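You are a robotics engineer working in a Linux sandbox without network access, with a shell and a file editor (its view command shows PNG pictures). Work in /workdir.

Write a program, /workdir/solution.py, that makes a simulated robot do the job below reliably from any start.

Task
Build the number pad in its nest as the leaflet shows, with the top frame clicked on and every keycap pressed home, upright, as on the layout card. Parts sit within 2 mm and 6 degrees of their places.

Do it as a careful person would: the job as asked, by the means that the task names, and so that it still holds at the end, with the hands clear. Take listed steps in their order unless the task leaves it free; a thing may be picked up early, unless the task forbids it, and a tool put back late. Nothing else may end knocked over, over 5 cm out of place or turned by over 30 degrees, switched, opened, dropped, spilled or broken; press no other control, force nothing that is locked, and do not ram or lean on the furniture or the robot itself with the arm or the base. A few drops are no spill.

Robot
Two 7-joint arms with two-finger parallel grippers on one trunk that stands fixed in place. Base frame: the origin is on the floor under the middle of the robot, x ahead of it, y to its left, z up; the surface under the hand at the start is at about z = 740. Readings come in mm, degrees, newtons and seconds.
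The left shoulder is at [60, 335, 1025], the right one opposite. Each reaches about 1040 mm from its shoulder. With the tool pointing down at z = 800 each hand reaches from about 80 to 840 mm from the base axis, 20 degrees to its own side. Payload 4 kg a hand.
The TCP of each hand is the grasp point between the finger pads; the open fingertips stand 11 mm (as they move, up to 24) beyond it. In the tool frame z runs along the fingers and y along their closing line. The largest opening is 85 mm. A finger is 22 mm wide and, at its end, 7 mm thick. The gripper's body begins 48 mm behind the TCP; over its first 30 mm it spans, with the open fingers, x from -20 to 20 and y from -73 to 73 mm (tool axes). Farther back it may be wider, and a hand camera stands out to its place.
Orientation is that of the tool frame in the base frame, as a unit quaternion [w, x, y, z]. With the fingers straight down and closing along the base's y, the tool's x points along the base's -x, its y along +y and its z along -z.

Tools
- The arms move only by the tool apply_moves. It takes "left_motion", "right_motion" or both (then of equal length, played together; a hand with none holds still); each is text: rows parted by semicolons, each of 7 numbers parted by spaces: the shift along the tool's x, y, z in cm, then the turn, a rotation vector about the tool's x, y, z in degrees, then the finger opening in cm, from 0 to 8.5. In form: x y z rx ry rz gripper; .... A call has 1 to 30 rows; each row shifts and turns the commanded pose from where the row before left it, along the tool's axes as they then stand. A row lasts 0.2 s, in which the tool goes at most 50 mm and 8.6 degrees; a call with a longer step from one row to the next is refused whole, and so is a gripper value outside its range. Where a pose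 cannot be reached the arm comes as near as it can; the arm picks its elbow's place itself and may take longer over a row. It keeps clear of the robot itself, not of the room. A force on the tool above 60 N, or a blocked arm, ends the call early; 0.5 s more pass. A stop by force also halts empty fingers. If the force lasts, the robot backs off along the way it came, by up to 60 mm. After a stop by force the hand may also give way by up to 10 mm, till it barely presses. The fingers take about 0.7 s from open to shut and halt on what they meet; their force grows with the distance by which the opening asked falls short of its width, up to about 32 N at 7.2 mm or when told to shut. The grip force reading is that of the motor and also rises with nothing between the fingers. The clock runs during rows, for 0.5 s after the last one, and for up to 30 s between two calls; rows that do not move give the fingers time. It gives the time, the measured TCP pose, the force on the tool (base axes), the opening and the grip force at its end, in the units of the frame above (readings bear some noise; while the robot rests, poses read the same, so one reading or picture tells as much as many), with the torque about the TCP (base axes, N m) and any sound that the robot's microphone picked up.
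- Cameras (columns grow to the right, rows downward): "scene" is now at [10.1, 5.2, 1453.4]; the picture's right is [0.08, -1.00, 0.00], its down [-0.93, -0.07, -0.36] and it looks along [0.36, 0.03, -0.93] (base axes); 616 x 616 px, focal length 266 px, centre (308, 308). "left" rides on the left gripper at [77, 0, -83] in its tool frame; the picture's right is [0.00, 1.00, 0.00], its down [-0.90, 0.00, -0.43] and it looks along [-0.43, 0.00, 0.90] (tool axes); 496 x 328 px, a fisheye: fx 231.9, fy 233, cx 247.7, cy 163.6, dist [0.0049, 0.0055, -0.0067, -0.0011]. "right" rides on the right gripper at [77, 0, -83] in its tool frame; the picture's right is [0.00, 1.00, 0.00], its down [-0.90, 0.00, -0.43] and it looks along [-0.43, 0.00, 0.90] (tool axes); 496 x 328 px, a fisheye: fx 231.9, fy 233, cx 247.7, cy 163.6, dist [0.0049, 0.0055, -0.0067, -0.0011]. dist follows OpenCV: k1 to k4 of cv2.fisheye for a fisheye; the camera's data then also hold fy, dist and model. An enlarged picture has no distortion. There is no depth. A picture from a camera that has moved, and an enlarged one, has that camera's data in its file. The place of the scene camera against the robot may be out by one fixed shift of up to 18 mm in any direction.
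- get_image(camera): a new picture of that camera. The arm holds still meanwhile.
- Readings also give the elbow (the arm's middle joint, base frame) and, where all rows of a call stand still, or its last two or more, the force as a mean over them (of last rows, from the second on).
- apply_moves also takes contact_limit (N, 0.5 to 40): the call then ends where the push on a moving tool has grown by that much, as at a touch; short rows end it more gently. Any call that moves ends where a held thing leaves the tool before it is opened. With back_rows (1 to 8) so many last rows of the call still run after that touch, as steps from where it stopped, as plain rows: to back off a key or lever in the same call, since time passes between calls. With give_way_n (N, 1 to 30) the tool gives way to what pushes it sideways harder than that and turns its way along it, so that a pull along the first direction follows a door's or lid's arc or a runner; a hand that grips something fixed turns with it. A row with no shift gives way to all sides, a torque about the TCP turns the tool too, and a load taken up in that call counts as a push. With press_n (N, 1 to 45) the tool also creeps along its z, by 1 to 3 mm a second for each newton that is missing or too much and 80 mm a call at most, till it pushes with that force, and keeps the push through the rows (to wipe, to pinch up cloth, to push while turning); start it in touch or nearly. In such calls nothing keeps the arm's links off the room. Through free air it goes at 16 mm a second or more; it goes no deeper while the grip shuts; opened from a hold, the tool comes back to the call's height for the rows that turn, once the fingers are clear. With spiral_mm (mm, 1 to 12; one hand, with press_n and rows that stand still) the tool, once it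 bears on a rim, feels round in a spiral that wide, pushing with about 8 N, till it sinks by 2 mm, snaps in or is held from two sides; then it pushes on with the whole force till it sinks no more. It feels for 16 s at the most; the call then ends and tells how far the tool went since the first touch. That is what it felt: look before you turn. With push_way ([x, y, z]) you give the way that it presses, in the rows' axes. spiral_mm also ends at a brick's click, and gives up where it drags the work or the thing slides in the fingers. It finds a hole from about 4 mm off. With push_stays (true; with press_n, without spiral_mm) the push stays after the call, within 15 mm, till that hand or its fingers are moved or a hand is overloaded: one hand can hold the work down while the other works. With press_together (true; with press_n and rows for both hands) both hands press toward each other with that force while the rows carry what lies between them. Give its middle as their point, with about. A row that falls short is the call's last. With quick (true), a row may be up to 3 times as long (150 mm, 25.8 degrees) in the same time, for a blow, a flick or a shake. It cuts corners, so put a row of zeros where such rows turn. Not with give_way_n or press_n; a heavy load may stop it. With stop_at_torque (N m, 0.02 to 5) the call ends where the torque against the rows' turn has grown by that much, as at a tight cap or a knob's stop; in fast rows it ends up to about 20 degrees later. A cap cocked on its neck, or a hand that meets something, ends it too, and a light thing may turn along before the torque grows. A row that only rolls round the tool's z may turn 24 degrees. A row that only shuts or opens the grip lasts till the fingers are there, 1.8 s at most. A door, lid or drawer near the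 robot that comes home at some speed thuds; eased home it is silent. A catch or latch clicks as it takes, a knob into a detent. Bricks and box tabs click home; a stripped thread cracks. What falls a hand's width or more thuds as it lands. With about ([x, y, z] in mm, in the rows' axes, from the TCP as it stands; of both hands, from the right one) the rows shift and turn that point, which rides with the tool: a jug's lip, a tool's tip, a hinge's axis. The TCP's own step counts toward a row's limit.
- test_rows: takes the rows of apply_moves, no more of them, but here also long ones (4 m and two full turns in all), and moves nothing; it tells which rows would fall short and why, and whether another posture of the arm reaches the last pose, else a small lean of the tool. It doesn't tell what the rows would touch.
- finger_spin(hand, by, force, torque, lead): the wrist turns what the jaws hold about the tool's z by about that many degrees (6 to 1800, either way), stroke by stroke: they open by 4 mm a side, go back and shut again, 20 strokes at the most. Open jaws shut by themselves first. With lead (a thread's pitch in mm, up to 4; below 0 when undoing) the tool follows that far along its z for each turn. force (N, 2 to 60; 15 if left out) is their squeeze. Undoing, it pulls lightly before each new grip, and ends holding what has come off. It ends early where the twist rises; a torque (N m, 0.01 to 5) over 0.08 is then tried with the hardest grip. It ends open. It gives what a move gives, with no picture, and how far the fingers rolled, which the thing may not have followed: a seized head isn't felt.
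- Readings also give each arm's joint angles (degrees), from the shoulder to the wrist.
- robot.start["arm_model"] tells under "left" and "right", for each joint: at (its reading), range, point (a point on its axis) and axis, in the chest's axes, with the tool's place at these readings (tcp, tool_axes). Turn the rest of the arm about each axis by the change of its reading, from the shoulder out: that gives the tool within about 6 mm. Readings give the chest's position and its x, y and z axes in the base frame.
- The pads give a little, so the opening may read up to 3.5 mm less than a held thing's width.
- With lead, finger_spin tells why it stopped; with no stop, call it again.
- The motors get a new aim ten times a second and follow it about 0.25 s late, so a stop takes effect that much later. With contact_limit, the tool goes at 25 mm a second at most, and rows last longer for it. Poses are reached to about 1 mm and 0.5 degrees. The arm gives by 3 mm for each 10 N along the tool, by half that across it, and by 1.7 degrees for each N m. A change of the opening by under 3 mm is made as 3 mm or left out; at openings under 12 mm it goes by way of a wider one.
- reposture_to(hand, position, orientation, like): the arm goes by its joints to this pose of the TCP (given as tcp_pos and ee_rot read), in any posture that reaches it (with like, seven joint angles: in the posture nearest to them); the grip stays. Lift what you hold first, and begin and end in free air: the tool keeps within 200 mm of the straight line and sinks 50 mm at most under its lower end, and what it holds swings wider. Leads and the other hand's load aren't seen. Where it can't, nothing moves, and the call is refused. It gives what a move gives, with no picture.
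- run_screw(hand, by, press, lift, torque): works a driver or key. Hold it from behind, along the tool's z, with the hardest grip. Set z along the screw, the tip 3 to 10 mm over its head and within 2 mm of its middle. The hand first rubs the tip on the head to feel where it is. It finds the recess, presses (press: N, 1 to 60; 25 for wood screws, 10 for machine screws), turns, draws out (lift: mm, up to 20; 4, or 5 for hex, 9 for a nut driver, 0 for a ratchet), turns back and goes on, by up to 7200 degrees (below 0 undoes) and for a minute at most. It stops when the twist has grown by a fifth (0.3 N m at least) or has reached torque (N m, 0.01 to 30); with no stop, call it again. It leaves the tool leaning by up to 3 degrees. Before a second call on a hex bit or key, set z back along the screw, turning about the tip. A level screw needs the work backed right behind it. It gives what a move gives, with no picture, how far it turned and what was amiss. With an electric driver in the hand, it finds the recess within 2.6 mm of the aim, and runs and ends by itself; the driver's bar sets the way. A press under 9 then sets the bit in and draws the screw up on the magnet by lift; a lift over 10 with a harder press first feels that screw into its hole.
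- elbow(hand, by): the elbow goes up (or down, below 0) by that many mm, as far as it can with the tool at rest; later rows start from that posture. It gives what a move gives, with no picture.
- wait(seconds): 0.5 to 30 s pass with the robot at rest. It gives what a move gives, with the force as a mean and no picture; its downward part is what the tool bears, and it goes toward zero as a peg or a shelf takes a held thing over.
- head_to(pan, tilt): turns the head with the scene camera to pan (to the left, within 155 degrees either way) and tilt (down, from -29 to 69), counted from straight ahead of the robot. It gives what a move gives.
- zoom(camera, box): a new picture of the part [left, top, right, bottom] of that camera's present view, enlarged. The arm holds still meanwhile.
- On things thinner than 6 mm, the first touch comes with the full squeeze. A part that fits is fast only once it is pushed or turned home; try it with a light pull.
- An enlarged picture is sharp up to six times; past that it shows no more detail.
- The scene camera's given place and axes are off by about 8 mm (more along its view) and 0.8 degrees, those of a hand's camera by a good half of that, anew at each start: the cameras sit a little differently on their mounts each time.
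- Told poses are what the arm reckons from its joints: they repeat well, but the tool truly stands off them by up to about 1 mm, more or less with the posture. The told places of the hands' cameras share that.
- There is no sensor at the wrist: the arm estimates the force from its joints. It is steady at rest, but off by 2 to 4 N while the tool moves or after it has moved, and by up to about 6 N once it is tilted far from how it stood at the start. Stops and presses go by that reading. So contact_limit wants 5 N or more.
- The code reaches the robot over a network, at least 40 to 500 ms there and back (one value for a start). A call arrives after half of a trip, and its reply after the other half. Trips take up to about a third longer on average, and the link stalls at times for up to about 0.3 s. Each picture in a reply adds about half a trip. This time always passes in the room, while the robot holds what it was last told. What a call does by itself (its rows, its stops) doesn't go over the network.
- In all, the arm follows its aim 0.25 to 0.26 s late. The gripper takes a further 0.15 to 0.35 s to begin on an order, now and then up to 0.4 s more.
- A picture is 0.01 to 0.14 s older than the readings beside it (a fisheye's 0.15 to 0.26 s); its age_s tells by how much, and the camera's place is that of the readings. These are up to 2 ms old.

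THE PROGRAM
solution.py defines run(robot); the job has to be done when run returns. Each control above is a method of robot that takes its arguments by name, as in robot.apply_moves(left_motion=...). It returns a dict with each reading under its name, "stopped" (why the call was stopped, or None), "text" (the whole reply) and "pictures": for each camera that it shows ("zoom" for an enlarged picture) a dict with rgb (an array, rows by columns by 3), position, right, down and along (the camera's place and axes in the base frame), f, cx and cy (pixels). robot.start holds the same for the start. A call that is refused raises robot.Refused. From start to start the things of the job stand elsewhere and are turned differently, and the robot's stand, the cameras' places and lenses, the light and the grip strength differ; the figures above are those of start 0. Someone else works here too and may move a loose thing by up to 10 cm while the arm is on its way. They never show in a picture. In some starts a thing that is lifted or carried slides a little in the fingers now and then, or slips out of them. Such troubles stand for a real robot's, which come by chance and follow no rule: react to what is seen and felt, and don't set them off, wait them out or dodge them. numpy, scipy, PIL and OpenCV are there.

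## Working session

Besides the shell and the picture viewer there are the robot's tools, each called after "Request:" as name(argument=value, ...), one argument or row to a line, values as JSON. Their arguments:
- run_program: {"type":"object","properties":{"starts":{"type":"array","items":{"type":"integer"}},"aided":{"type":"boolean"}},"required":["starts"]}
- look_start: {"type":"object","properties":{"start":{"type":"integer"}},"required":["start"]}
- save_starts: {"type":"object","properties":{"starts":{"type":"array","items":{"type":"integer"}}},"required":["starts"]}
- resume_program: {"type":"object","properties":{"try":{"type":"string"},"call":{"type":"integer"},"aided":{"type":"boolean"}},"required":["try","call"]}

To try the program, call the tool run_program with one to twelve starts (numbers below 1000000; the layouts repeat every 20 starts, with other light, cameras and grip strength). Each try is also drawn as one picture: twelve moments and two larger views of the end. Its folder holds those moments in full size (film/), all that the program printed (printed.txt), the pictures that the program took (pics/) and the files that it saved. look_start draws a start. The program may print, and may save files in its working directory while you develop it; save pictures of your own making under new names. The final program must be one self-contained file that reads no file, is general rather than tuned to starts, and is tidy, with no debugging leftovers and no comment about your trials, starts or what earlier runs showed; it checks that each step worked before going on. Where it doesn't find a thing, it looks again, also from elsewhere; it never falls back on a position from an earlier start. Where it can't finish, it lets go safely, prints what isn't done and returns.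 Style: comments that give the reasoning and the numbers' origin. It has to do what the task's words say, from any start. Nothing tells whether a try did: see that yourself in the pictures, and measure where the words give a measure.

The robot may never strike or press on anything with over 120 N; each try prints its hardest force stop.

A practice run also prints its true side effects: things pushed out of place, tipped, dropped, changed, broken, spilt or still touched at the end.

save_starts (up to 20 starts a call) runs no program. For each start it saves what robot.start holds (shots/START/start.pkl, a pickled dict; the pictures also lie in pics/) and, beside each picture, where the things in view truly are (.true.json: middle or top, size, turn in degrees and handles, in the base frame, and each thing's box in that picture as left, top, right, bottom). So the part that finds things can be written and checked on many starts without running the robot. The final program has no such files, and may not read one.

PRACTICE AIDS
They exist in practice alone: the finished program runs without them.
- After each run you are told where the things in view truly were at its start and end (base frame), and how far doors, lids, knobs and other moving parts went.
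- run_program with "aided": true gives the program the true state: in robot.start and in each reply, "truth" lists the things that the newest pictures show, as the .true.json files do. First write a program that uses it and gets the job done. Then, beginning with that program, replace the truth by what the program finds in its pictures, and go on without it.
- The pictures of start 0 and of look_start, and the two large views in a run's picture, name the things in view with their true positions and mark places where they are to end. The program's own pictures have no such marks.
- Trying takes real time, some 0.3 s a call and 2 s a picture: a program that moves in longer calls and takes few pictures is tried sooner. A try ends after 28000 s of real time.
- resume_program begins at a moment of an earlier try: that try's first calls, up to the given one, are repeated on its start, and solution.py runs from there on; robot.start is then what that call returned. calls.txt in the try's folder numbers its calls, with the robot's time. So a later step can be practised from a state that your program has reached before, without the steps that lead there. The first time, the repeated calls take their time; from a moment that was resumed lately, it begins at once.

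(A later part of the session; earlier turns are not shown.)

Request:
run_program(
  starts=[332,333,334,335,336,337,338,339,340,341,344,349],
  aided=false,
)

```text
start 332: the program ran to its end; ended at 475 s after 339 calls; force stops 0; side effects: none; picture: runs/041_start332/film.png
truly, at the start (base frame, mm): green membrane middle [488.0, 312.0, 757.0], turned -105.0 degrees; blue dome sheet middle [466.0, 227.0, 759.0], turned -105.0 degrees; top frame middle [511.0, 397.0, 761.0], turned -105.0 degrees; seven keycap middle [638.0, -64.0, 749.0], turned 23.0 degrees; eight keycap middle [631.0, 75.0, 749.0], turned 168.0 degrees; nine keycap middle [383.0, 11.0, 749.0], turned -12.0 degrees; four keycap middle [603.0, -158.0, 749.0], turned 135.0 degrees; five keycap middle [560.0, -291.0, 749.0], turned 3.0 degrees; six keycap middle [391.0, -50.0, 749.0], turned -1.0 degrees; one keycap middle [605.0, 180.0, 749.0], turned -36.0 degrees; two keycap middle [587.0, -110.0, 749.0], turned 134.0 degrees; three keycap middle [498.0, -253.0, 749.0], turned 39.0 degrees; zero keycap middle [359.0, -116.0, 749.0], turned 24.0 degrees; delete keycap middle [333.0, -67.0, 749.0], turned -116.0 degrees; enter keycap middle [402.0, -257.0, 749.0], turned -102.0 degrees; keycap carrier middle [510.0, -140.0, 745.0], turned -90.0 degrees
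truly, at the end (base frame, mm): green membrane middle [511.0, 76.0, 755.0], turned -90.0 degrees; blue dome sheet middle [510.0, 76.0, 758.0], turned -90.0 degrees; top frame middle [510.0, 76.0, 766.0], turned -90.0 degrees; seven keycap middle [531.0, 95.0, 772.0], turned -90.0 degrees; eight keycap middle [531.0, 76.0, 772.0], turned -91.0 degrees; nine keycap middle [531.0, 57.0, 772.0], turned -89.0 degrees; four keycap middle [512.0, 95.0, 772.0], turned -90.0 degrees; five keycap middle [512.0, 76.0, 772.0], turned -90.0 degrees; six keycap middle [512.0, 57.0, 772.0], turned -89.0 degrees; one keycap middle [493.0, 95.0, 772.0], turned -90.0 degrees; two keycap middle [493.0, 76.0, 772.0], turned -90.0 degrees; three keycap middle [493.0, 57.0, 772.0], turned -91.0 degrees; zero keycap middle [474.0, 95.0, 772.0], turned -89.0 degrees; delete keycap middle [474.0, 76.0, 772.0], turned -89.0 degrees; enter keycap middle [474.0, 57.0, 772.0], turned -89.0 degrees; yellow connector box middle [390.0, -520.0, 748.0], turned -87.0 degrees
key 7: not where it was
The number pad is built.

start 333: the program ran to its end; ended at 783 s after 442 calls; force stops 0; side effects: none; picture: runs/041_start333/film.png
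truly, at the start (base frame, mm): green membrane middle [549.0, 235.0, 757.0], turned -59.0 degrees; blue dome sheet middle [594.0, 160.0, 759.0], turned -59.0 degrees; top frame middle [503.0, 311.0, 761.0], turned -59.0 degrees; seven keycap middle [609.0, -119.0, 749.0], turned -133.0 degrees; eight keycap middle [335.0, -17.0, 749.0], turned 42.0 degrees; nine keycap middle [622.0, -180.0, 749.0], turned 105.0 degrees; four keycap middle [384.0, -249.0, 749.0], turned -174.0 degrees; five keycap middle [386.0, -43.0, 749.0], turned 91.0 degrees; six keycap middle [673.0, -35.0, 749.0], turned 121.0 degrees; one keycap middle [626.0, -225.0, 749.0], turned -109.0 degrees; two keycap middle [359.0, 69.0, 749.0], turned 102.0 degrees; three keycap middle [462.0, -378.0, 749.0], turned -23.0 degrees; zero keycap middle [624.0, -265.0, 749.0], turned -78.0 degrees; delete keycap middle [446.0, 69.0, 749.0], turned -155.0 degrees; enter keycap middle [608.0, -314.0, 749.0], turned -117.0 degrees; bottom case middle [510.0, -25.0, 758.0], turned -90.0 degrees
truly, at the end (base frame, mm): green membrane middle [511.0, -25.0, 755.0], turned -90.0 degrees; blue dome sheet middle [510.0, -25.0, 758.0], turned -90.0 degrees; top frame middle [510.0, -24.0, 766.0], turned -90.0 degrees; seven keycap middle [531.0, -5.0, 772.0], turned -90.0 degrees; eight keycap middle [531.0, -24.0, 772.0], turned -89.0 degrees; nine keycap middle [531.0, -43.0, 772.0], turned -90.0 degrees; four keycap middle [512.0, -5.0, 772.0], turned -90.0 degrees; five keycap middle [512.0, -24.0, 772.0], turned -89.0 degrees; six keycap middle [512.0, -43.0, 772.0], turned -89.0 degrees; one keycap middle [493.0, -5.0, 772.0], turned -89.0 degrees; two keycap middle [493.0, -24.0, 772.0], turned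 -90.0 degrees; three keycap middle [493.0, -43.0, 772.0], turned -89.0 degrees; zero keycap middle [474.0, -5.0, 772.0], turned -91.0 degrees; delete keycap middle [474.0, -24.0, 772.0], turned -89.0 degrees; enter keycap middle [474.0, -43.0, 772.0], turned -89.0 degrees; blue plug middle [359.0, 577.0, 746.0], turned -180.0 degrees
key 9: it is not in the fingers
key 9: it is not in the fingers
key 4: it is not in the fingers
The number pad is built.

start 334: the program ran to its end; ended at 478 s after 326 calls; force stops 0; side effects: none; picture: runs/041_start334/film.png
truly, at the start (base frame, mm): green membrane middle [471.0, 240.0, 757.0], turned -94.0 degrees; blue dome sheet middle [465.0, 152.0, 759.0], turned -94.0 degrees; top frame middle [477.0, 328.0, 761.0], turned -94.0 degrees; seven keycap middle [555.0, -196.0, 749.0], turned 99.0 degrees; eight keycap middle [323.0, -68.0, 749.0], turned -86.0 degrees; nine keycap middle [334.0, 62.0, 749.0], turned -55.0 degrees; four keycap middle [546.0, 46.0, 749.0], turned 160.0 degrees; five keycap middle [304.0, -118.0, 749.0], turned 51.0 degrees; six keycap middle [476.0, -356.0, 749.0], turned -54.0 degrees; one keycap middle [435.0, -132.0, 749.0], turned 135.0 degrees; two keycap middle [563.0, -5.0, 749.0], turned 105.0 degrees; three keycap middle [573.0, -94.0, 749.0], turned -11.0 degrees; zero keycap middle [516.0, -117.0, 749.0], turned 145.0 degrees; delete keycap middle [385.0, -119.0, 749.0], turned 24.0 degrees; enter keycap middle [314.0, -188.0, 749.0], turned -115.0 degrees; keycap carrier middle [460.0, -240.0, 745.0], turned -90.0 degrees
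truly, at the end (base frame, mm): green membrane middle [461.0, -24.0, 755.0], turned -90.0 degrees; blue dome sheet middle [460.0, -24.0, 758.0], turned -90.0 degrees; top frame middle [460.0, -24.0, 766.0], turned -90.0 degrees; seven keycap middle [481.0, -5.0, 772.0], turned -91.0 degrees; eight keycap middle [481.0, -24.0, 772.0], turned -91.0 degrees; nine keycap middle [481.0, -43.0, 772.0], turned -90.0 degrees; four keycap middle [462.0, -5.0, 772.0], turned -90.0 degrees; five keycap middle [462.0, -24.0, 772.0], turned -89.0 degrees; six keycap middle [462.0, -43.0, 772.0], turned -90.0 degrees; one keycap middle [443.0, -5.0, 772.0], turned -89.0 degrees; two keycap middle [443.0, -24.0, 772.0], turned -90.0 degrees; three keycap middle [443.0, -43.0, 772.0], turned -89.0 degrees; zero keycap middle [424.0, -5.0, 772.0], turned -89.0 degrees; delete keycap middle [424.0, -24.0, 772.0], turned -90.0 degrees; enter keycap middle [424.0, -43.0, 772.0], turned -90.0 degrees; blue plug middle [309.0, 577.0, 746.0], turned -180.0 degrees
The number pad is built.

start 335: the program ran to its end; ended at 587 s after 401 calls; force stops 0; side effects: none; picture: runs/041_start335/film.png
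truly, at the start (base frame, mm): green membrane middle [426.0, 238.0, 757.0], turned -115.0 degrees; blue dome sheet middle [389.0, 158.0, 759.0], turned -115.0 degrees; top frame middle [463.0, 318.0, 761.0], turned -115.0 degrees; seven keycap middle [501.0, -162.0, 749.0], turned -122.0 degrees; eight keycap middle [271.0, -243.0, 749.0], turned -178.0 degrees; nine keycap middle [518.0, -364.0, 749.0], turned -50.0 degrees; four keycap middle [497.0, -60.0, 748.0], turned 166.0 degrees; five keycap middle [276.0, -320.0, 749.0], turned 39.0 degrees; six keycap middle [220.0, 96.0, 749.0], turned -161.0 degrees; one keycap middle [547.0, 31.0, 749.0], turned 107.0 degrees; two keycap middle [235.0, -127.0, 749.0], turned -156.0 degrees; three keycap middle [474.0, 62.0, 749.0], turned -116.0 degrees; zero keycap middle [517.0, -216.0, 749.0], turned 143.0 degrees; delete keycap middle [569.0, -81.0, 749.0], turned -95.0 degrees; enter keycap middle [552.0, -126.0, 749.0], turned -105.0 degrees; key layout card middle [664.0, -315.0, 873.0], turned -84.0 degrees
truly, at the end (base frame, mm): green membrane middle [411.0, -24.0, 755.0], turned -90.0 degrees; blue dome sheet middle [410.0, -25.0, 758.0], turned -90.0 degrees; top frame middle [410.0, -25.0, 766.0], turned -90.0 degrees; seven keycap middle [431.0, -6.0, 772.0], turned -90.0 degrees; eight keycap middle [431.0, -25.0, 772.0], turned -90.0 degrees; nine keycap middle [431.0, -44.0, 772.0], turned -89.0 degrees; four keycap middle [412.0, -6.0, 772.0], turned -91.0 degrees; five keycap middle [412.0, -25.0, 772.0], turned -90.0 degrees; six keycap middle [412.0, -44.0, 772.0], turned -91.0 degrees; one keycap middle [393.0, -6.0, 772.0], turned -89.0 degrees; two keycap middle [393.0, -25.0, 772.0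], turned -90.0 degrees; three keycap middle [393.0, -44.0, 772.0], turned -90.0 degrees; zero keycap middle [374.0, -6.0, 772.0], turned -90.0 degrees; delete keycap middle [374.0, -25.0, 772.0], turned -89.0 degrees; enter keycap middle [374.0, -44.0, 772.0], turned -90.0 degrees; yellow plug middle [353.0, 611.0, 746.0], turned 180.0 degrees
key 1: it is not in the fingers
The number pad is built.

start 336: the program ran to its end; ended at 624 s after 451 calls; force stops 0; side effects: none; picture: runs/041_start336/film.png
truly, at the start (base frame, mm): green membrane middle [445.0, 199.0, 757.0], turned -88.0 degrees; blue dome sheet middle [448.0, 111.0, 759.0], turned -88.0 degrees; top frame middle [443.0, 287.0, 761.0], turned -88.0 degrees; seven keycap middle [528.0, -18.0, 749.0], turned -178.0 degrees; eight keycap middle [251.0, -271.0, 749.0], turned 156.0 degrees; nine keycap middle [369.0, 28.0, 749.0], turned -121.0 degrees; four keycap middle [253.0, -318.0, 749.0], turned 152.0 degrees; five keycap middle [473.0, -169.0, 749.0], turned 42.0 degrees; six keycap middle [297.0, -268.0, 749.0], turned -34.0 degrees; one keycap middle [385.0, -158.0, 749.0], turned 136.0 degrees; two keycap middle [375.0, -430.0, 749.0], turned -134.0 degrees; three keycap middle [543.0, 88.0, 749.0], turned 64.0 degrees; zero keycap middle [285.0, -124.0, 749.0], turned -150.0 degrees; delete keycap middle [518.0, -77.0, 749.0], turned 59.0 degrees; enter keycap middle [617.0, -180.0, 749.0], turned -84.0 degrees; key layout card middle [645.0, -325.0, 873.0], turned -86.0 degrees
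truly, at the end (base frame, mm): green membrane middle [410.0, -74.0, 755.0], turned -90.0 degrees; blue dome sheet middle [410.0, -74.0, 758.0], turned -90.0 degrees; top frame middle [410.0, -74.0, 766.0], turned -90.0 degrees; seven keycap middle [431.0, -55.0, 772.0], turned -90.0 degrees; eight keycap middle [431.0, -74.0, 772.0], turned -89.0 degrees; nine keycap middle [431.0, -93.0, 772.0], turned -90.0 degrees; four keycap middle [412.0, -55.0, 772.0], turned -89.0 degrees; five keycap middle [412.0, -74.0, 772.0], turned -89.0 degrees; six keycap middle [412.0, -93.0, 772.0], turned -90.0 degrees; one keycap middle [393.0, -55.0, 772.0], turned -90.0 degrees; two keycap middle [393.0, -74.0, 772.0], turned -89.0 degrees; three keycap middle [393.0, -93.0, 772.0], turned -91.0 degrees; zero keycap middle [374.0, -55.0, 772.0], turned -90.0 degrees; delete keycap middle [374.0, -74.0, 772.0], turned -90.0 degrees; enter keycap middle [374.0, -93.0, 772.0], turned -90.0 degrees; yellow plug middle [353.0, 562.0, 746.0], turned -180.0 degrees
key 1: it is not in the fingers
key 2: it is not in the fingers
The number pad is built.

start 337: the program ran to its end; ended at 502 s after 347 calls; force stops 0; side effects: none; picture: runs/041_start337/film.png
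truly, at the start (base frame, mm): green membrane middle [483.0, 330.0, 757.0], turned -99.0 degrees; blue dome sheet middle [469.0, 243.0, 759.0], turned -99.0 degrees; top frame middle [496.0, 417.0, 761.0], turned -99.0 degrees; seven keycap middle [619.0, -87.0, 749.0], turned -153.0 degrees; eight keycap middle [620.0, -273.0, 749.0], turned 114.0 degrees; nine keycap middle [622.0, -3.0, 749.0], turned 104.0 degrees; four keycap middle [364.0, 102.0, 749.0], turned 94.0 degrees; five keycap middle [427.0, -27.0, 749.0], turned 151.0 degrees; six keycap middle [598.0, 47.0, 749.0], turned -139.0 degrees; one keycap middle [418.0, -204.0, 749.0], turned -101.0 degrees; two keycap middle [611.0, -142.0, 749.0], turned 123.0 degrees; three keycap middle [413.0, 149.0, 749.0], turned -131.0 degrees; zero keycap middle [556.0, -16.0, 749.0], turned -49.0 degrees; delete keycap middle [404.0, 22.0, 749.0], turned -59.0 degrees; enter keycap middle [584.0, 192.0, 749.0], turned 62.0 degrees; keycap carrier middle [510.0, -140.0, 745.0], turned -90.0 degrees
truly, at the end (base frame, mm): green membrane middle [511.0, 75.0, 755.0], turned -90.0 degrees; blue dome sheet middle [510.0, 75.0, 758.0], turned -90.0 degrees; top frame middle [510.0, 75.0, 766.0], turned -90.0 degrees; seven keycap middle [531.0, 94.0, 772.0], turned -89.0 degrees; eight keycap middle [531.0, 75.0, 772.0], turned -90.0 degrees; nine keycap middle [531.0, 56.0, 772.0], turned -90.0 degrees; four keycap middle [512.0, 94.0, 772.0], turned -90.0 degrees; five keycap middle [512.0, 75.0, 772.0], turned -90.0 degrees; six keycap middle [512.0, 56.0, 772.0], turned -91.0 degrees; one keycap middle [493.0, 94.0, 772.0], turned -90.0 degrees; two keycap middle [493.0, 75.0, 772.0], turned -90.0 degrees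; three keycap middle [493.0, 56.0, 772.0], turned -90.0 degrees; zero keycap middle [474.0, 94.0, 772.0], turned -90.0 degrees; delete keycap middle [474.0, 75.0, 772.0], turned -91.0 degrees; enter keycap middle [474.0, 56.0, 772.0], turned -90.0 degrees; yellow connector box middle [390.0, -520.0, 748.0], turned -87.0 degrees
The number pad is built.

start 338: the program ran to its end; ended at 554 s after 408 calls; force stops 0; side effects: none; picture: runs/041_start338/film.png
truly, at the start (base frame, mm): green membrane middle [413.0, 102.0, 757.0], turned -76.0 degrees; blue dome sheet middle [434.0, 16.0, 759.0], turned -76.0 degrees; top frame middle [393.0, 187.0, 761.0], turned -76.0 degrees; seven keycap middle [393.0, -449.0, 749.0], turned 14.0 degrees; eight keycap middle [326.0, -230.0, 749.0], turned -99.0 degrees; nine keycap middle [593.0, -391.0, 749.0], turned -91.0 degrees; four keycap middle [583.0, -108.0, 749.0], turned 26.0 degrees; five keycap middle [537.0, -254.0, 749.0], turned -157.0 degrees; six keycap middle [301.0, -410.0, 749.0], turned 146.0 degrees; one keycap middle [333.0, -95.0, 749.0], turned -127.0 degrees; two keycap middle [448.0, -483.0, 749.0], turned 81.0 degrees; three keycap middle [575.0, -150.0, 749.0], turned -160.0 degrees; zero keycap middle [327.0, -173.0, 749.0], turned -140.0 degrees; delete keycap middle [526.0, -214.0, 749.0], turned -99.0 degrees; enter keycap middle [415.0, -244.0, 748.0], turned -164.0 degrees; leaflet middle [751.0, -24.0, 873.0], turned -85.0 degrees
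truly, at the end (base frame, mm): green membrane middle [460.0, -124.0, 755.0], turned -90.0 degrees; blue dome sheet middle [461.0, -125.0, 758.0], turned -90.0 degrees; top frame middle [460.0, -124.0, 766.0], turned -90.0 degrees; seven keycap middle [481.0, -105.0, 772.0], turned -90.0 degrees; eight keycap middle [481.0, -124.0, 772.0], turned -90.0 degrees; nine keycap middle [481.0, -143.0, 772.0], turned -91.0 degrees; four keycap middle [462.0, -105.0, 772.0], turned -90.0 degrees; five keycap middle [462.0, -124.0, 772.0], turned -91.0 degrees; six keycap middle [462.0, -143.0, 772.0], turned -91.0 degrees; one keycap middle [443.0, -105.0, 772.0], turned -89.0 degrees; two keycap middle [443.0, -124.0, 772.0], turned -90.0 degrees; three keycap middle [443.0, -143.0, 772.0], turned -89.0 degrees; zero keycap middle [424.0, -105.0, 772.0], turned -90.0 degrees; delete keycap middle [424.0, -124.0, 772.0], turned -90.0 degrees; enter keycap middle [424.0, -143.0, 772.0], turned -91.0 degrees; yellow plug middle [403.0, 512.0, 746.0], turned -180.0 degrees
the blue dome sheet: it is not in the fingers
The number pad is built.

start 339: the program ran to its end; ended at 653 s after 462 calls; force stops 0; side effects: none; picture: runs/041_start339/film.png
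truly, at the start (base frame, mm): green membrane middle [323.0, 271.0, 757.0], turned -79.0 degrees; blue dome sheet middle [339.0, 184.0, 759.0], turned -79.0 degrees; top frame middle [306.0, 357.0, 761.0], turned -79.0 degrees; seven keycap middle [532.0, -337.0, 749.0], turned -52.0 degrees; eight keycap middle [286.0, -66.0, 749.0], turned -116.0 degrees; nine keycap middle [245.0, -217.0, 749.0], turned 25.0 degrees; four keycap middle [518.0, 56.0, 749.0], turned 77.0 degrees; five keycap middle [557.0, -158.0, 749.0], turned 42.0 degrees; six keycap middle [260.0, 11.0, 749.0], turned -143.0 degrees; one keycap middle [337.0, -81.0, 749.0], turned 79.0 degrees; two keycap middle [569.0, -212.0, 749.0], turned -123.0 degrees; three keycap middle [326.0, -216.0, 749.0], turned 66.0 degrees; zero keycap middle [553.0, -84.0, 749.0], turned -176.0 degrees; delete keycap middle [480.0, -59.0, 749.0], turned -47.0 degrees; enter keycap middle [472.0, 106.0, 748.0], turned -19.0 degrees; leaflet middle [683.0, 209.0, 873.0], turned -86.0 degrees
truly, at the end (base frame, mm): green membrane middle [411.0, 26.0, 755.0], turned -90.0 degrees; blue dome sheet middle [410.0, 26.0, 758.0], turned -90.0 degrees; top frame middle [410.0, 26.0, 766.0], turned -90.0 degrees; seven keycap middle [431.0, 45.0, 772.0], turned -90.0 degrees; eight keycap middle [431.0, 26.0, 772.0], turned -90.0 degrees; nine keycap middle [431.0, 7.0, 772.0], turned -89.0 degrees; four keycap middle [412.0, 45.0, 772.0], turned -90.0 degrees; five keycap middle [412.0, 26.0, 772.0], turned -89.0 degrees; six keycap middle [412.0, 7.0, 772.0], turned -90.0 degrees; one keycap middle [393.0, 45.0, 772.0], turned -90.0 degrees; two keycap middle [393.0, 26.0, 772.0], turned -90.0 degrees; three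 keycap middle [393.0, 7.0, 772.0], turned -91.0 degrees; zero keycap middle [374.0, 44.0, 772.0], turned -90.0 degrees; delete keycap middle [374.0, 25.0, 772.0], turned -89.0 degrees; enter keycap middle [374.0, 6.0, 772.0], turned -88.0 degrees; blue dome box middle [375.0, -570.0, 748.0], turned -90.0 degrees
key 5: it is not in the fingers
The number pad is built.

start 340: the program ran to its end; ended at 638 s after 439 calls; force stops 0; side effects: none; picture: runs/041_start340/film.png
truly, at the start (base frame, mm): green membrane middle [378.0, 255.0, 757.0], turned -73.0 degrees; blue dome sheet middle [404.0, 170.0, 759.0], turned -73.0 degrees; top frame middle [353.0, 339.0, 761.0], turned -73.0 degrees; seven keycap middle [306.0, -148.0, 749.0], turned -71.0 degrees; eight keycap middle [347.0, -62.0, 749.0], turned 72.0 degrees; nine keycap middle [508.0, 66.0, 749.0], turned 140.0 degrees; four keycap middle [277.0, -225.0, 749.0], turned -160.0 degrees; five keycap middle [299.0, -2.0, 749.0], turned 108.0 degrees; six keycap middle [508.0, -312.0, 749.0], turned 91.0 degrees; one keycap middle [553.0, -93.0, 749.0], turned 171.0 degrees; two keycap middle [540.0, -145.0, 749.0], turned 114.0 degrees; three keycap middle [500.0, -171.0, 749.0], turned 121.0 degrees; zero keycap middle [497.0, 111.0, 749.0], turned -83.0 degrees; delete keycap middle [326.0, -352.0, 749.0], turned -156.0 degrees; enter keycap middle [285.0, -352.0, 749.0], turned -146.0 degrees; bottom case middle [410.0, 25.0, 758.0], turned -90.0 degrees
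truly, at the end (base frame, mm): green membrane middle [410.0, 26.0, 755.0], turned -90.0 degrees; blue dome sheet middle [410.0, 26.0, 758.0], turned -90.0 degrees; top frame middle [410.0, 26.0, 766.0], turned -90.0 degrees; seven keycap middle [431.0, 45.0, 772.0], turned -90.0 degrees; eight keycap middle [431.0, 26.0, 772.0], turned -90.0 degrees; nine keycap middle [431.0, 7.0, 772.0], turned -90.0 degrees; four keycap middle [412.0, 45.0, 772.0], turned -91.0 degrees; five keycap middle [412.0, 26.0, 772.0], turned -89.0 degrees; six keycap middle [412.0, 7.0, 772.0], turned -91.0 degrees; one keycap middle [393.0, 45.0, 772.0], turned -90.0 degrees; two keycap middle [393.0, 26.0, 772.0], turned -90.0 degrees; three keycap middle [393.0, 7.0, 772.0], turned -90.0 degrees; zero keycap middle [374.0, 45.0, 772.0], turned -90.0 degrees; delete keycap middle [374.0, 26.0, 772.0], turned -90.0 degrees; enter keycap middle [374.0, 7.0, 772.0], turned -90.0 degrees; blue dome box middle [375.0, -570.0, 748.0], turned -90.0 degrees
key 9: it is not in the fingers
key 4: not where it was
key 6: it is not in the fingers
The number pad is built.

start 341: the program ran to its end; ended at 514 s after 371 calls; force stops 0; side effects: none; picture: runs/041_start341/film.png
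truly, at the start (base frame, mm): green membrane middle [425.0, 309.0, 757.0], turned -66.0 degrees; blue dome sheet middle [461.0, 229.0, 759.0], turned -66.0 degrees; top frame middle [389.0, 389.0, 761.0], turned -66.0 degrees; seven keycap middle [310.0, 73.0, 749.0], turned -122.0 degrees; eight keycap middle [497.0, -45.0, 749.0], turned -29.0 degrees; nine keycap middle [288.0, 226.0, 749.0], turned 60.0 degrees; four keycap middle [448.0, -294.0, 749.0], turned -67.0 degrees; five keycap middle [522.0, 5.0, 749.0], turned 54.0 degrees; six keycap middle [272.0, 132.0, 749.0], turned 106.0 degrees; one keycap middle [360.0, -23.0, 749.0], turned -118.0 degrees; two keycap middle [539.0, 93.0, 749.0], turned 151.0 degrees; three keycap middle [285.0, -70.0, 749.0], turned 16.0 degrees; zero keycap middle [536.0, 44.0, 749.0], turned 71.0 degrees; delete keycap middle [319.0, -301.0, 749.0], turned -62.0 degrees; enter keycap middle [504.0, -199.0, 749.0], turned -56.0 degrees; key layout card middle [664.0, -204.0, 873.0], turned -107.0 degrees
truly, at the end (base frame, mm): green membrane middle [411.0, 76.0, 755.0], turned -90.0 degrees; blue dome sheet middle [410.0, 76.0, 758.0], turned -90.0 degrees; top frame middle [410.0, 76.0, 766.0], turned -90.0 degrees; seven keycap middle [431.0, 95.0, 772.0], turned -91.0 degrees; eight keycap middle [431.0, 76.0, 772.0], turned -90.0 degrees; nine keycap middle [431.0, 57.0, 772.0], turned -90.0 degrees; four keycap middle [412.0, 95.0, 772.0], turned -90.0 degrees; five keycap middle [412.0, 76.0, 772.0], turned -90.0 degrees; six keycap middle [412.0, 57.0, 772.0], turned -91.0 degrees; one keycap middle [393.0, 95.0, 772.0], turned -90.0 degrees; two keycap middle [393.0, 76.0, 772.0], turned -90.0 degrees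; three keycap middle [393.0, 57.0, 772.0], turned -88.0 degrees; zero keycap middle [374.0, 95.0, 772.0], turned -90.0 degrees; delete keycap middle [374.0, 76.0, 772.0], turned -90.0 degrees; enter keycap middle [374.0, 57.0, 772.0], turned -91.0 degrees; blue dome box middle [375.0, -520.0, 748.0], turned -90.0 degrees
key 6: it is not in the fingers
The number pad is built.

start 344: the program ran to its end; ended at 505 s after 370 calls; force stops 0; side effects: none; picture: runs/041_start344/film.png
truly, at the start (base frame, mm): green membrane middle [415.0, 297.0, 757.0], turned -78.0 degrees; blue dome sheet middle [432.0, 211.0, 759.0], turned -78.0 degrees; top frame middle [397.0, 383.0, 761.0], turned -78.0 degrees; seven keycap middle [536.0, -24.0, 749.0], turned 124.0 degrees; eight keycap middle [519.0, -262.0, 749.0], turned 39.0 degrees; nine keycap middle [585.0, -14.0, 749.0], turned 38.0 degrees; four keycap middle [265.0, -169.0, 749.0], turned -46.0 degrees; five keycap middle [239.0, 39.0, 749.0], turned 166.0 degrees; six keycap middle [243.0, 85.0, 749.0], turned -134.0 degrees; one keycap middle [401.0, -276.0, 749.0], turned 19.0 degrees; two keycap middle [214.0, -119.0, 749.0], turned 14.0 degrees; three keycap middle [307.0, 59.0, 749.0], turned 10.0 degrees; zero keycap middle [526.0, -111.0, 749.0], turned -33.0 degrees; delete keycap middle [250.0, -76.0, 749.0], turned 179.0 degrees; enter keycap middle [295.0, -302.0, 749.0], turned -127.0 degrees; leaflet middle [662.0, 246.0, 873.0], turned -105.0 degrees
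truly, at the end (base frame, mm): green membrane middle [411.0, 75.0, 755.0], turned -90.0 degrees; blue dome sheet middle [411.0, 75.0, 758.0], turned -90.0 degrees; top frame middle [410.0, 75.0, 766.0], turned -90.0 degrees; seven keycap middle [431.0, 94.0, 772.0], turned -89.0 degrees; eight keycap middle [431.0, 75.0, 772.0], turned -90.0 degrees; nine keycap middle [431.0, 56.0, 772.0], turned -90.0 degrees; four keycap middle [412.0, 94.0, 772.0], turned -92.0 degrees; five keycap middle [412.0, 75.0, 772.0], turned -90.0 degrees; six keycap middle [412.0, 56.0, 772.0], turned -90.0 degrees; one keycap middle [393.0, 94.0, 772.0], turned -90.0 degrees; two keycap middle [393.0, 75.0, 772.0], turned -90.0 degrees; three keycap middle [393.0, 56.0, 772.0], turned -91.0 degrees; zero keycap middle [374.0, 94.0, 772.0], turned -89.0 degrees; delete keycap middle [374.0, 75.0, 772.0], turned -89.0 degrees; enter keycap middle [374.0, 56.0, 772.0], turned -90.0 degrees; blue dome box middle [375.0, -520.0, 748.0], turned -90.0 degrees
key 4: not where it was
The number pad is built.

start 349: the program ran to its end; ended at 802 s after 522 calls; force stops 0; side effects: none; picture: runs/041_start349/film.png
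truly, at the start (base frame, mm): green membrane middle [343.0, 176.0, 757.0], turned -71.0 degrees; blue dome sheet middle [371.0, 93.0, 759.0], turned -71.0 degrees; top frame middle [314.0, 259.0, 761.0], turned -71.0 degrees; seven keycap middle [348.0, -153.0, 749.0], turned 13.0 degrees; eight keycap middle [436.0, -401.0, 749.0], turned 78.0 degrees; nine keycap middle [545.0, 47.0, 749.0], turned -113.0 degrees; four keycap middle [476.0, 33.0, 749.0], turned -7.0 degrees; five keycap middle [283.0, -261.0, 749.0], turned 118.0 degrees; six keycap middle [347.0, -67.0, 749.0], turned 73.0 degrees; one keycap middle [597.0, -160.0, 749.0], turned 107.0 degrees; two keycap middle [578.0, -450.0, 749.0], turned -28.0 degrees; three keycap middle [291.0, -86.0, 749.0], turned -11.0 degrees; zero keycap middle [544.0, -184.0, 749.0], turned 33.0 degrees; delete keycap middle [572.0, -306.0, 749.0], turned 90.0 degrees; enter keycap middle [352.0, -376.0, 749.0], turned -58.0 degrees; leaflet middle [729.0, 91.0, 873.0], turned -89.0 degrees
truly, at the end (base frame, mm): green membrane middle [461.0, -74.0, 755.0], turned -90.0 degrees; blue dome sheet middle [460.0, -74.0, 758.0], turned -90.0 degrees; top frame middle [461.0, -74.0, 766.0], turned -90.0 degrees; seven keycap middle [481.0, -55.0, 772.0], turned -90.0 degrees; eight keycap middle [481.0, -74.0, 772.0], turned -90.0 degrees; nine keycap middle [481.0, -93.0, 772.0], turned -90.0 degrees; four keycap middle [462.0, -55.0, 772.0], turned -89.0 degrees; five keycap middle [462.0, -74.0, 772.0], turned -89.0 degrees; six keycap middle [462.0, -93.0, 772.0], turned -89.0 degrees; one keycap middle [443.0, -55.0, 772.0], turned -90.0 degrees; two keycap middle [443.0, -74.0, 772.0], turned -91.0 degrees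; three keycap middle [443.0, -93.0, 772.0], turned -90.0 degrees; zero keycap middle [424.0, -56.0, 772.0], turned -90.0 degrees; delete keycap middle [424.0, -75.0, 772.0], turned -89.0 degrees; enter keycap middle [424.0, -94.0, 772.0], turned -90.0 degrees; yellow plug middle [403.0, 562.0, 746.0], turned -180.0 degrees
the blue dome sheet: it is not in the fingers
key 6: it is not in the fingers
key 0: it is not in the fingers
key 0: the left arm has no way there
The number pad is built.
```

View /workdir/runs/041_start349/film.png

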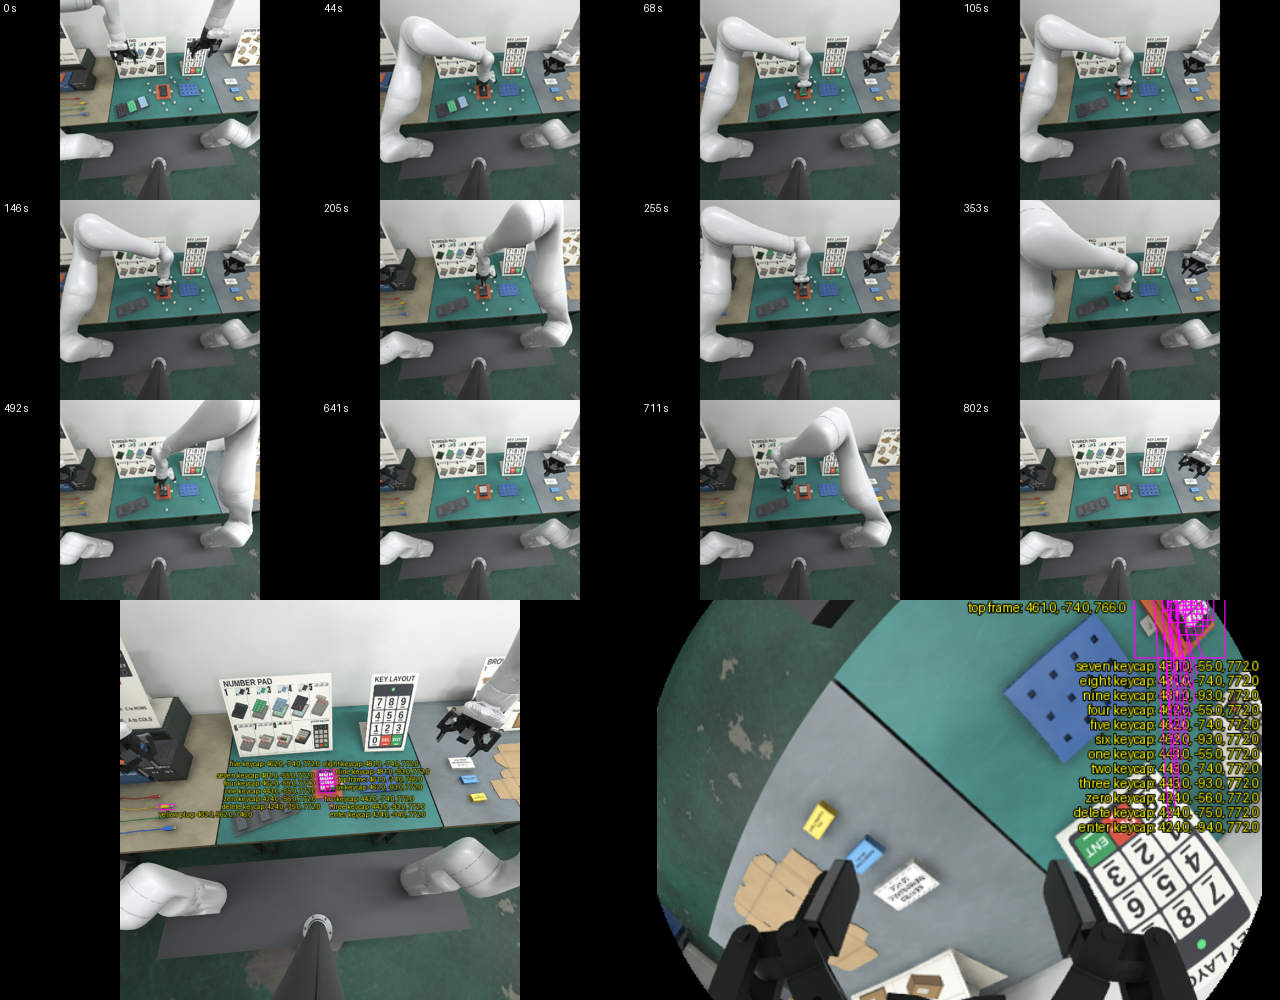

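```bash
cd /workdir; python3 - <<'E'
import glob,cv2,numpy as np
ims=[]
for d in sorted(glob.glob('runs/041_start*')):
    f=sorted(glob.glob(d+'/pics/*_zoom.png'),key=lambda f:int(f.split('/')[-1].split('_')[0]))[-1]
    im=cv2.resize(cv2.imread(f),(260,260),interpolation=cv2.INTER_AREA); cv2.putText(im,d[-3:],(2,14),0,.5,(0,255,255)); ims.append(im)
cv2.imwrite('pics/ends041.png',np.vstack([np.hstack(ims[:6]),np.hstack(ims[6:])]))
E
```

```text
(no output)
```

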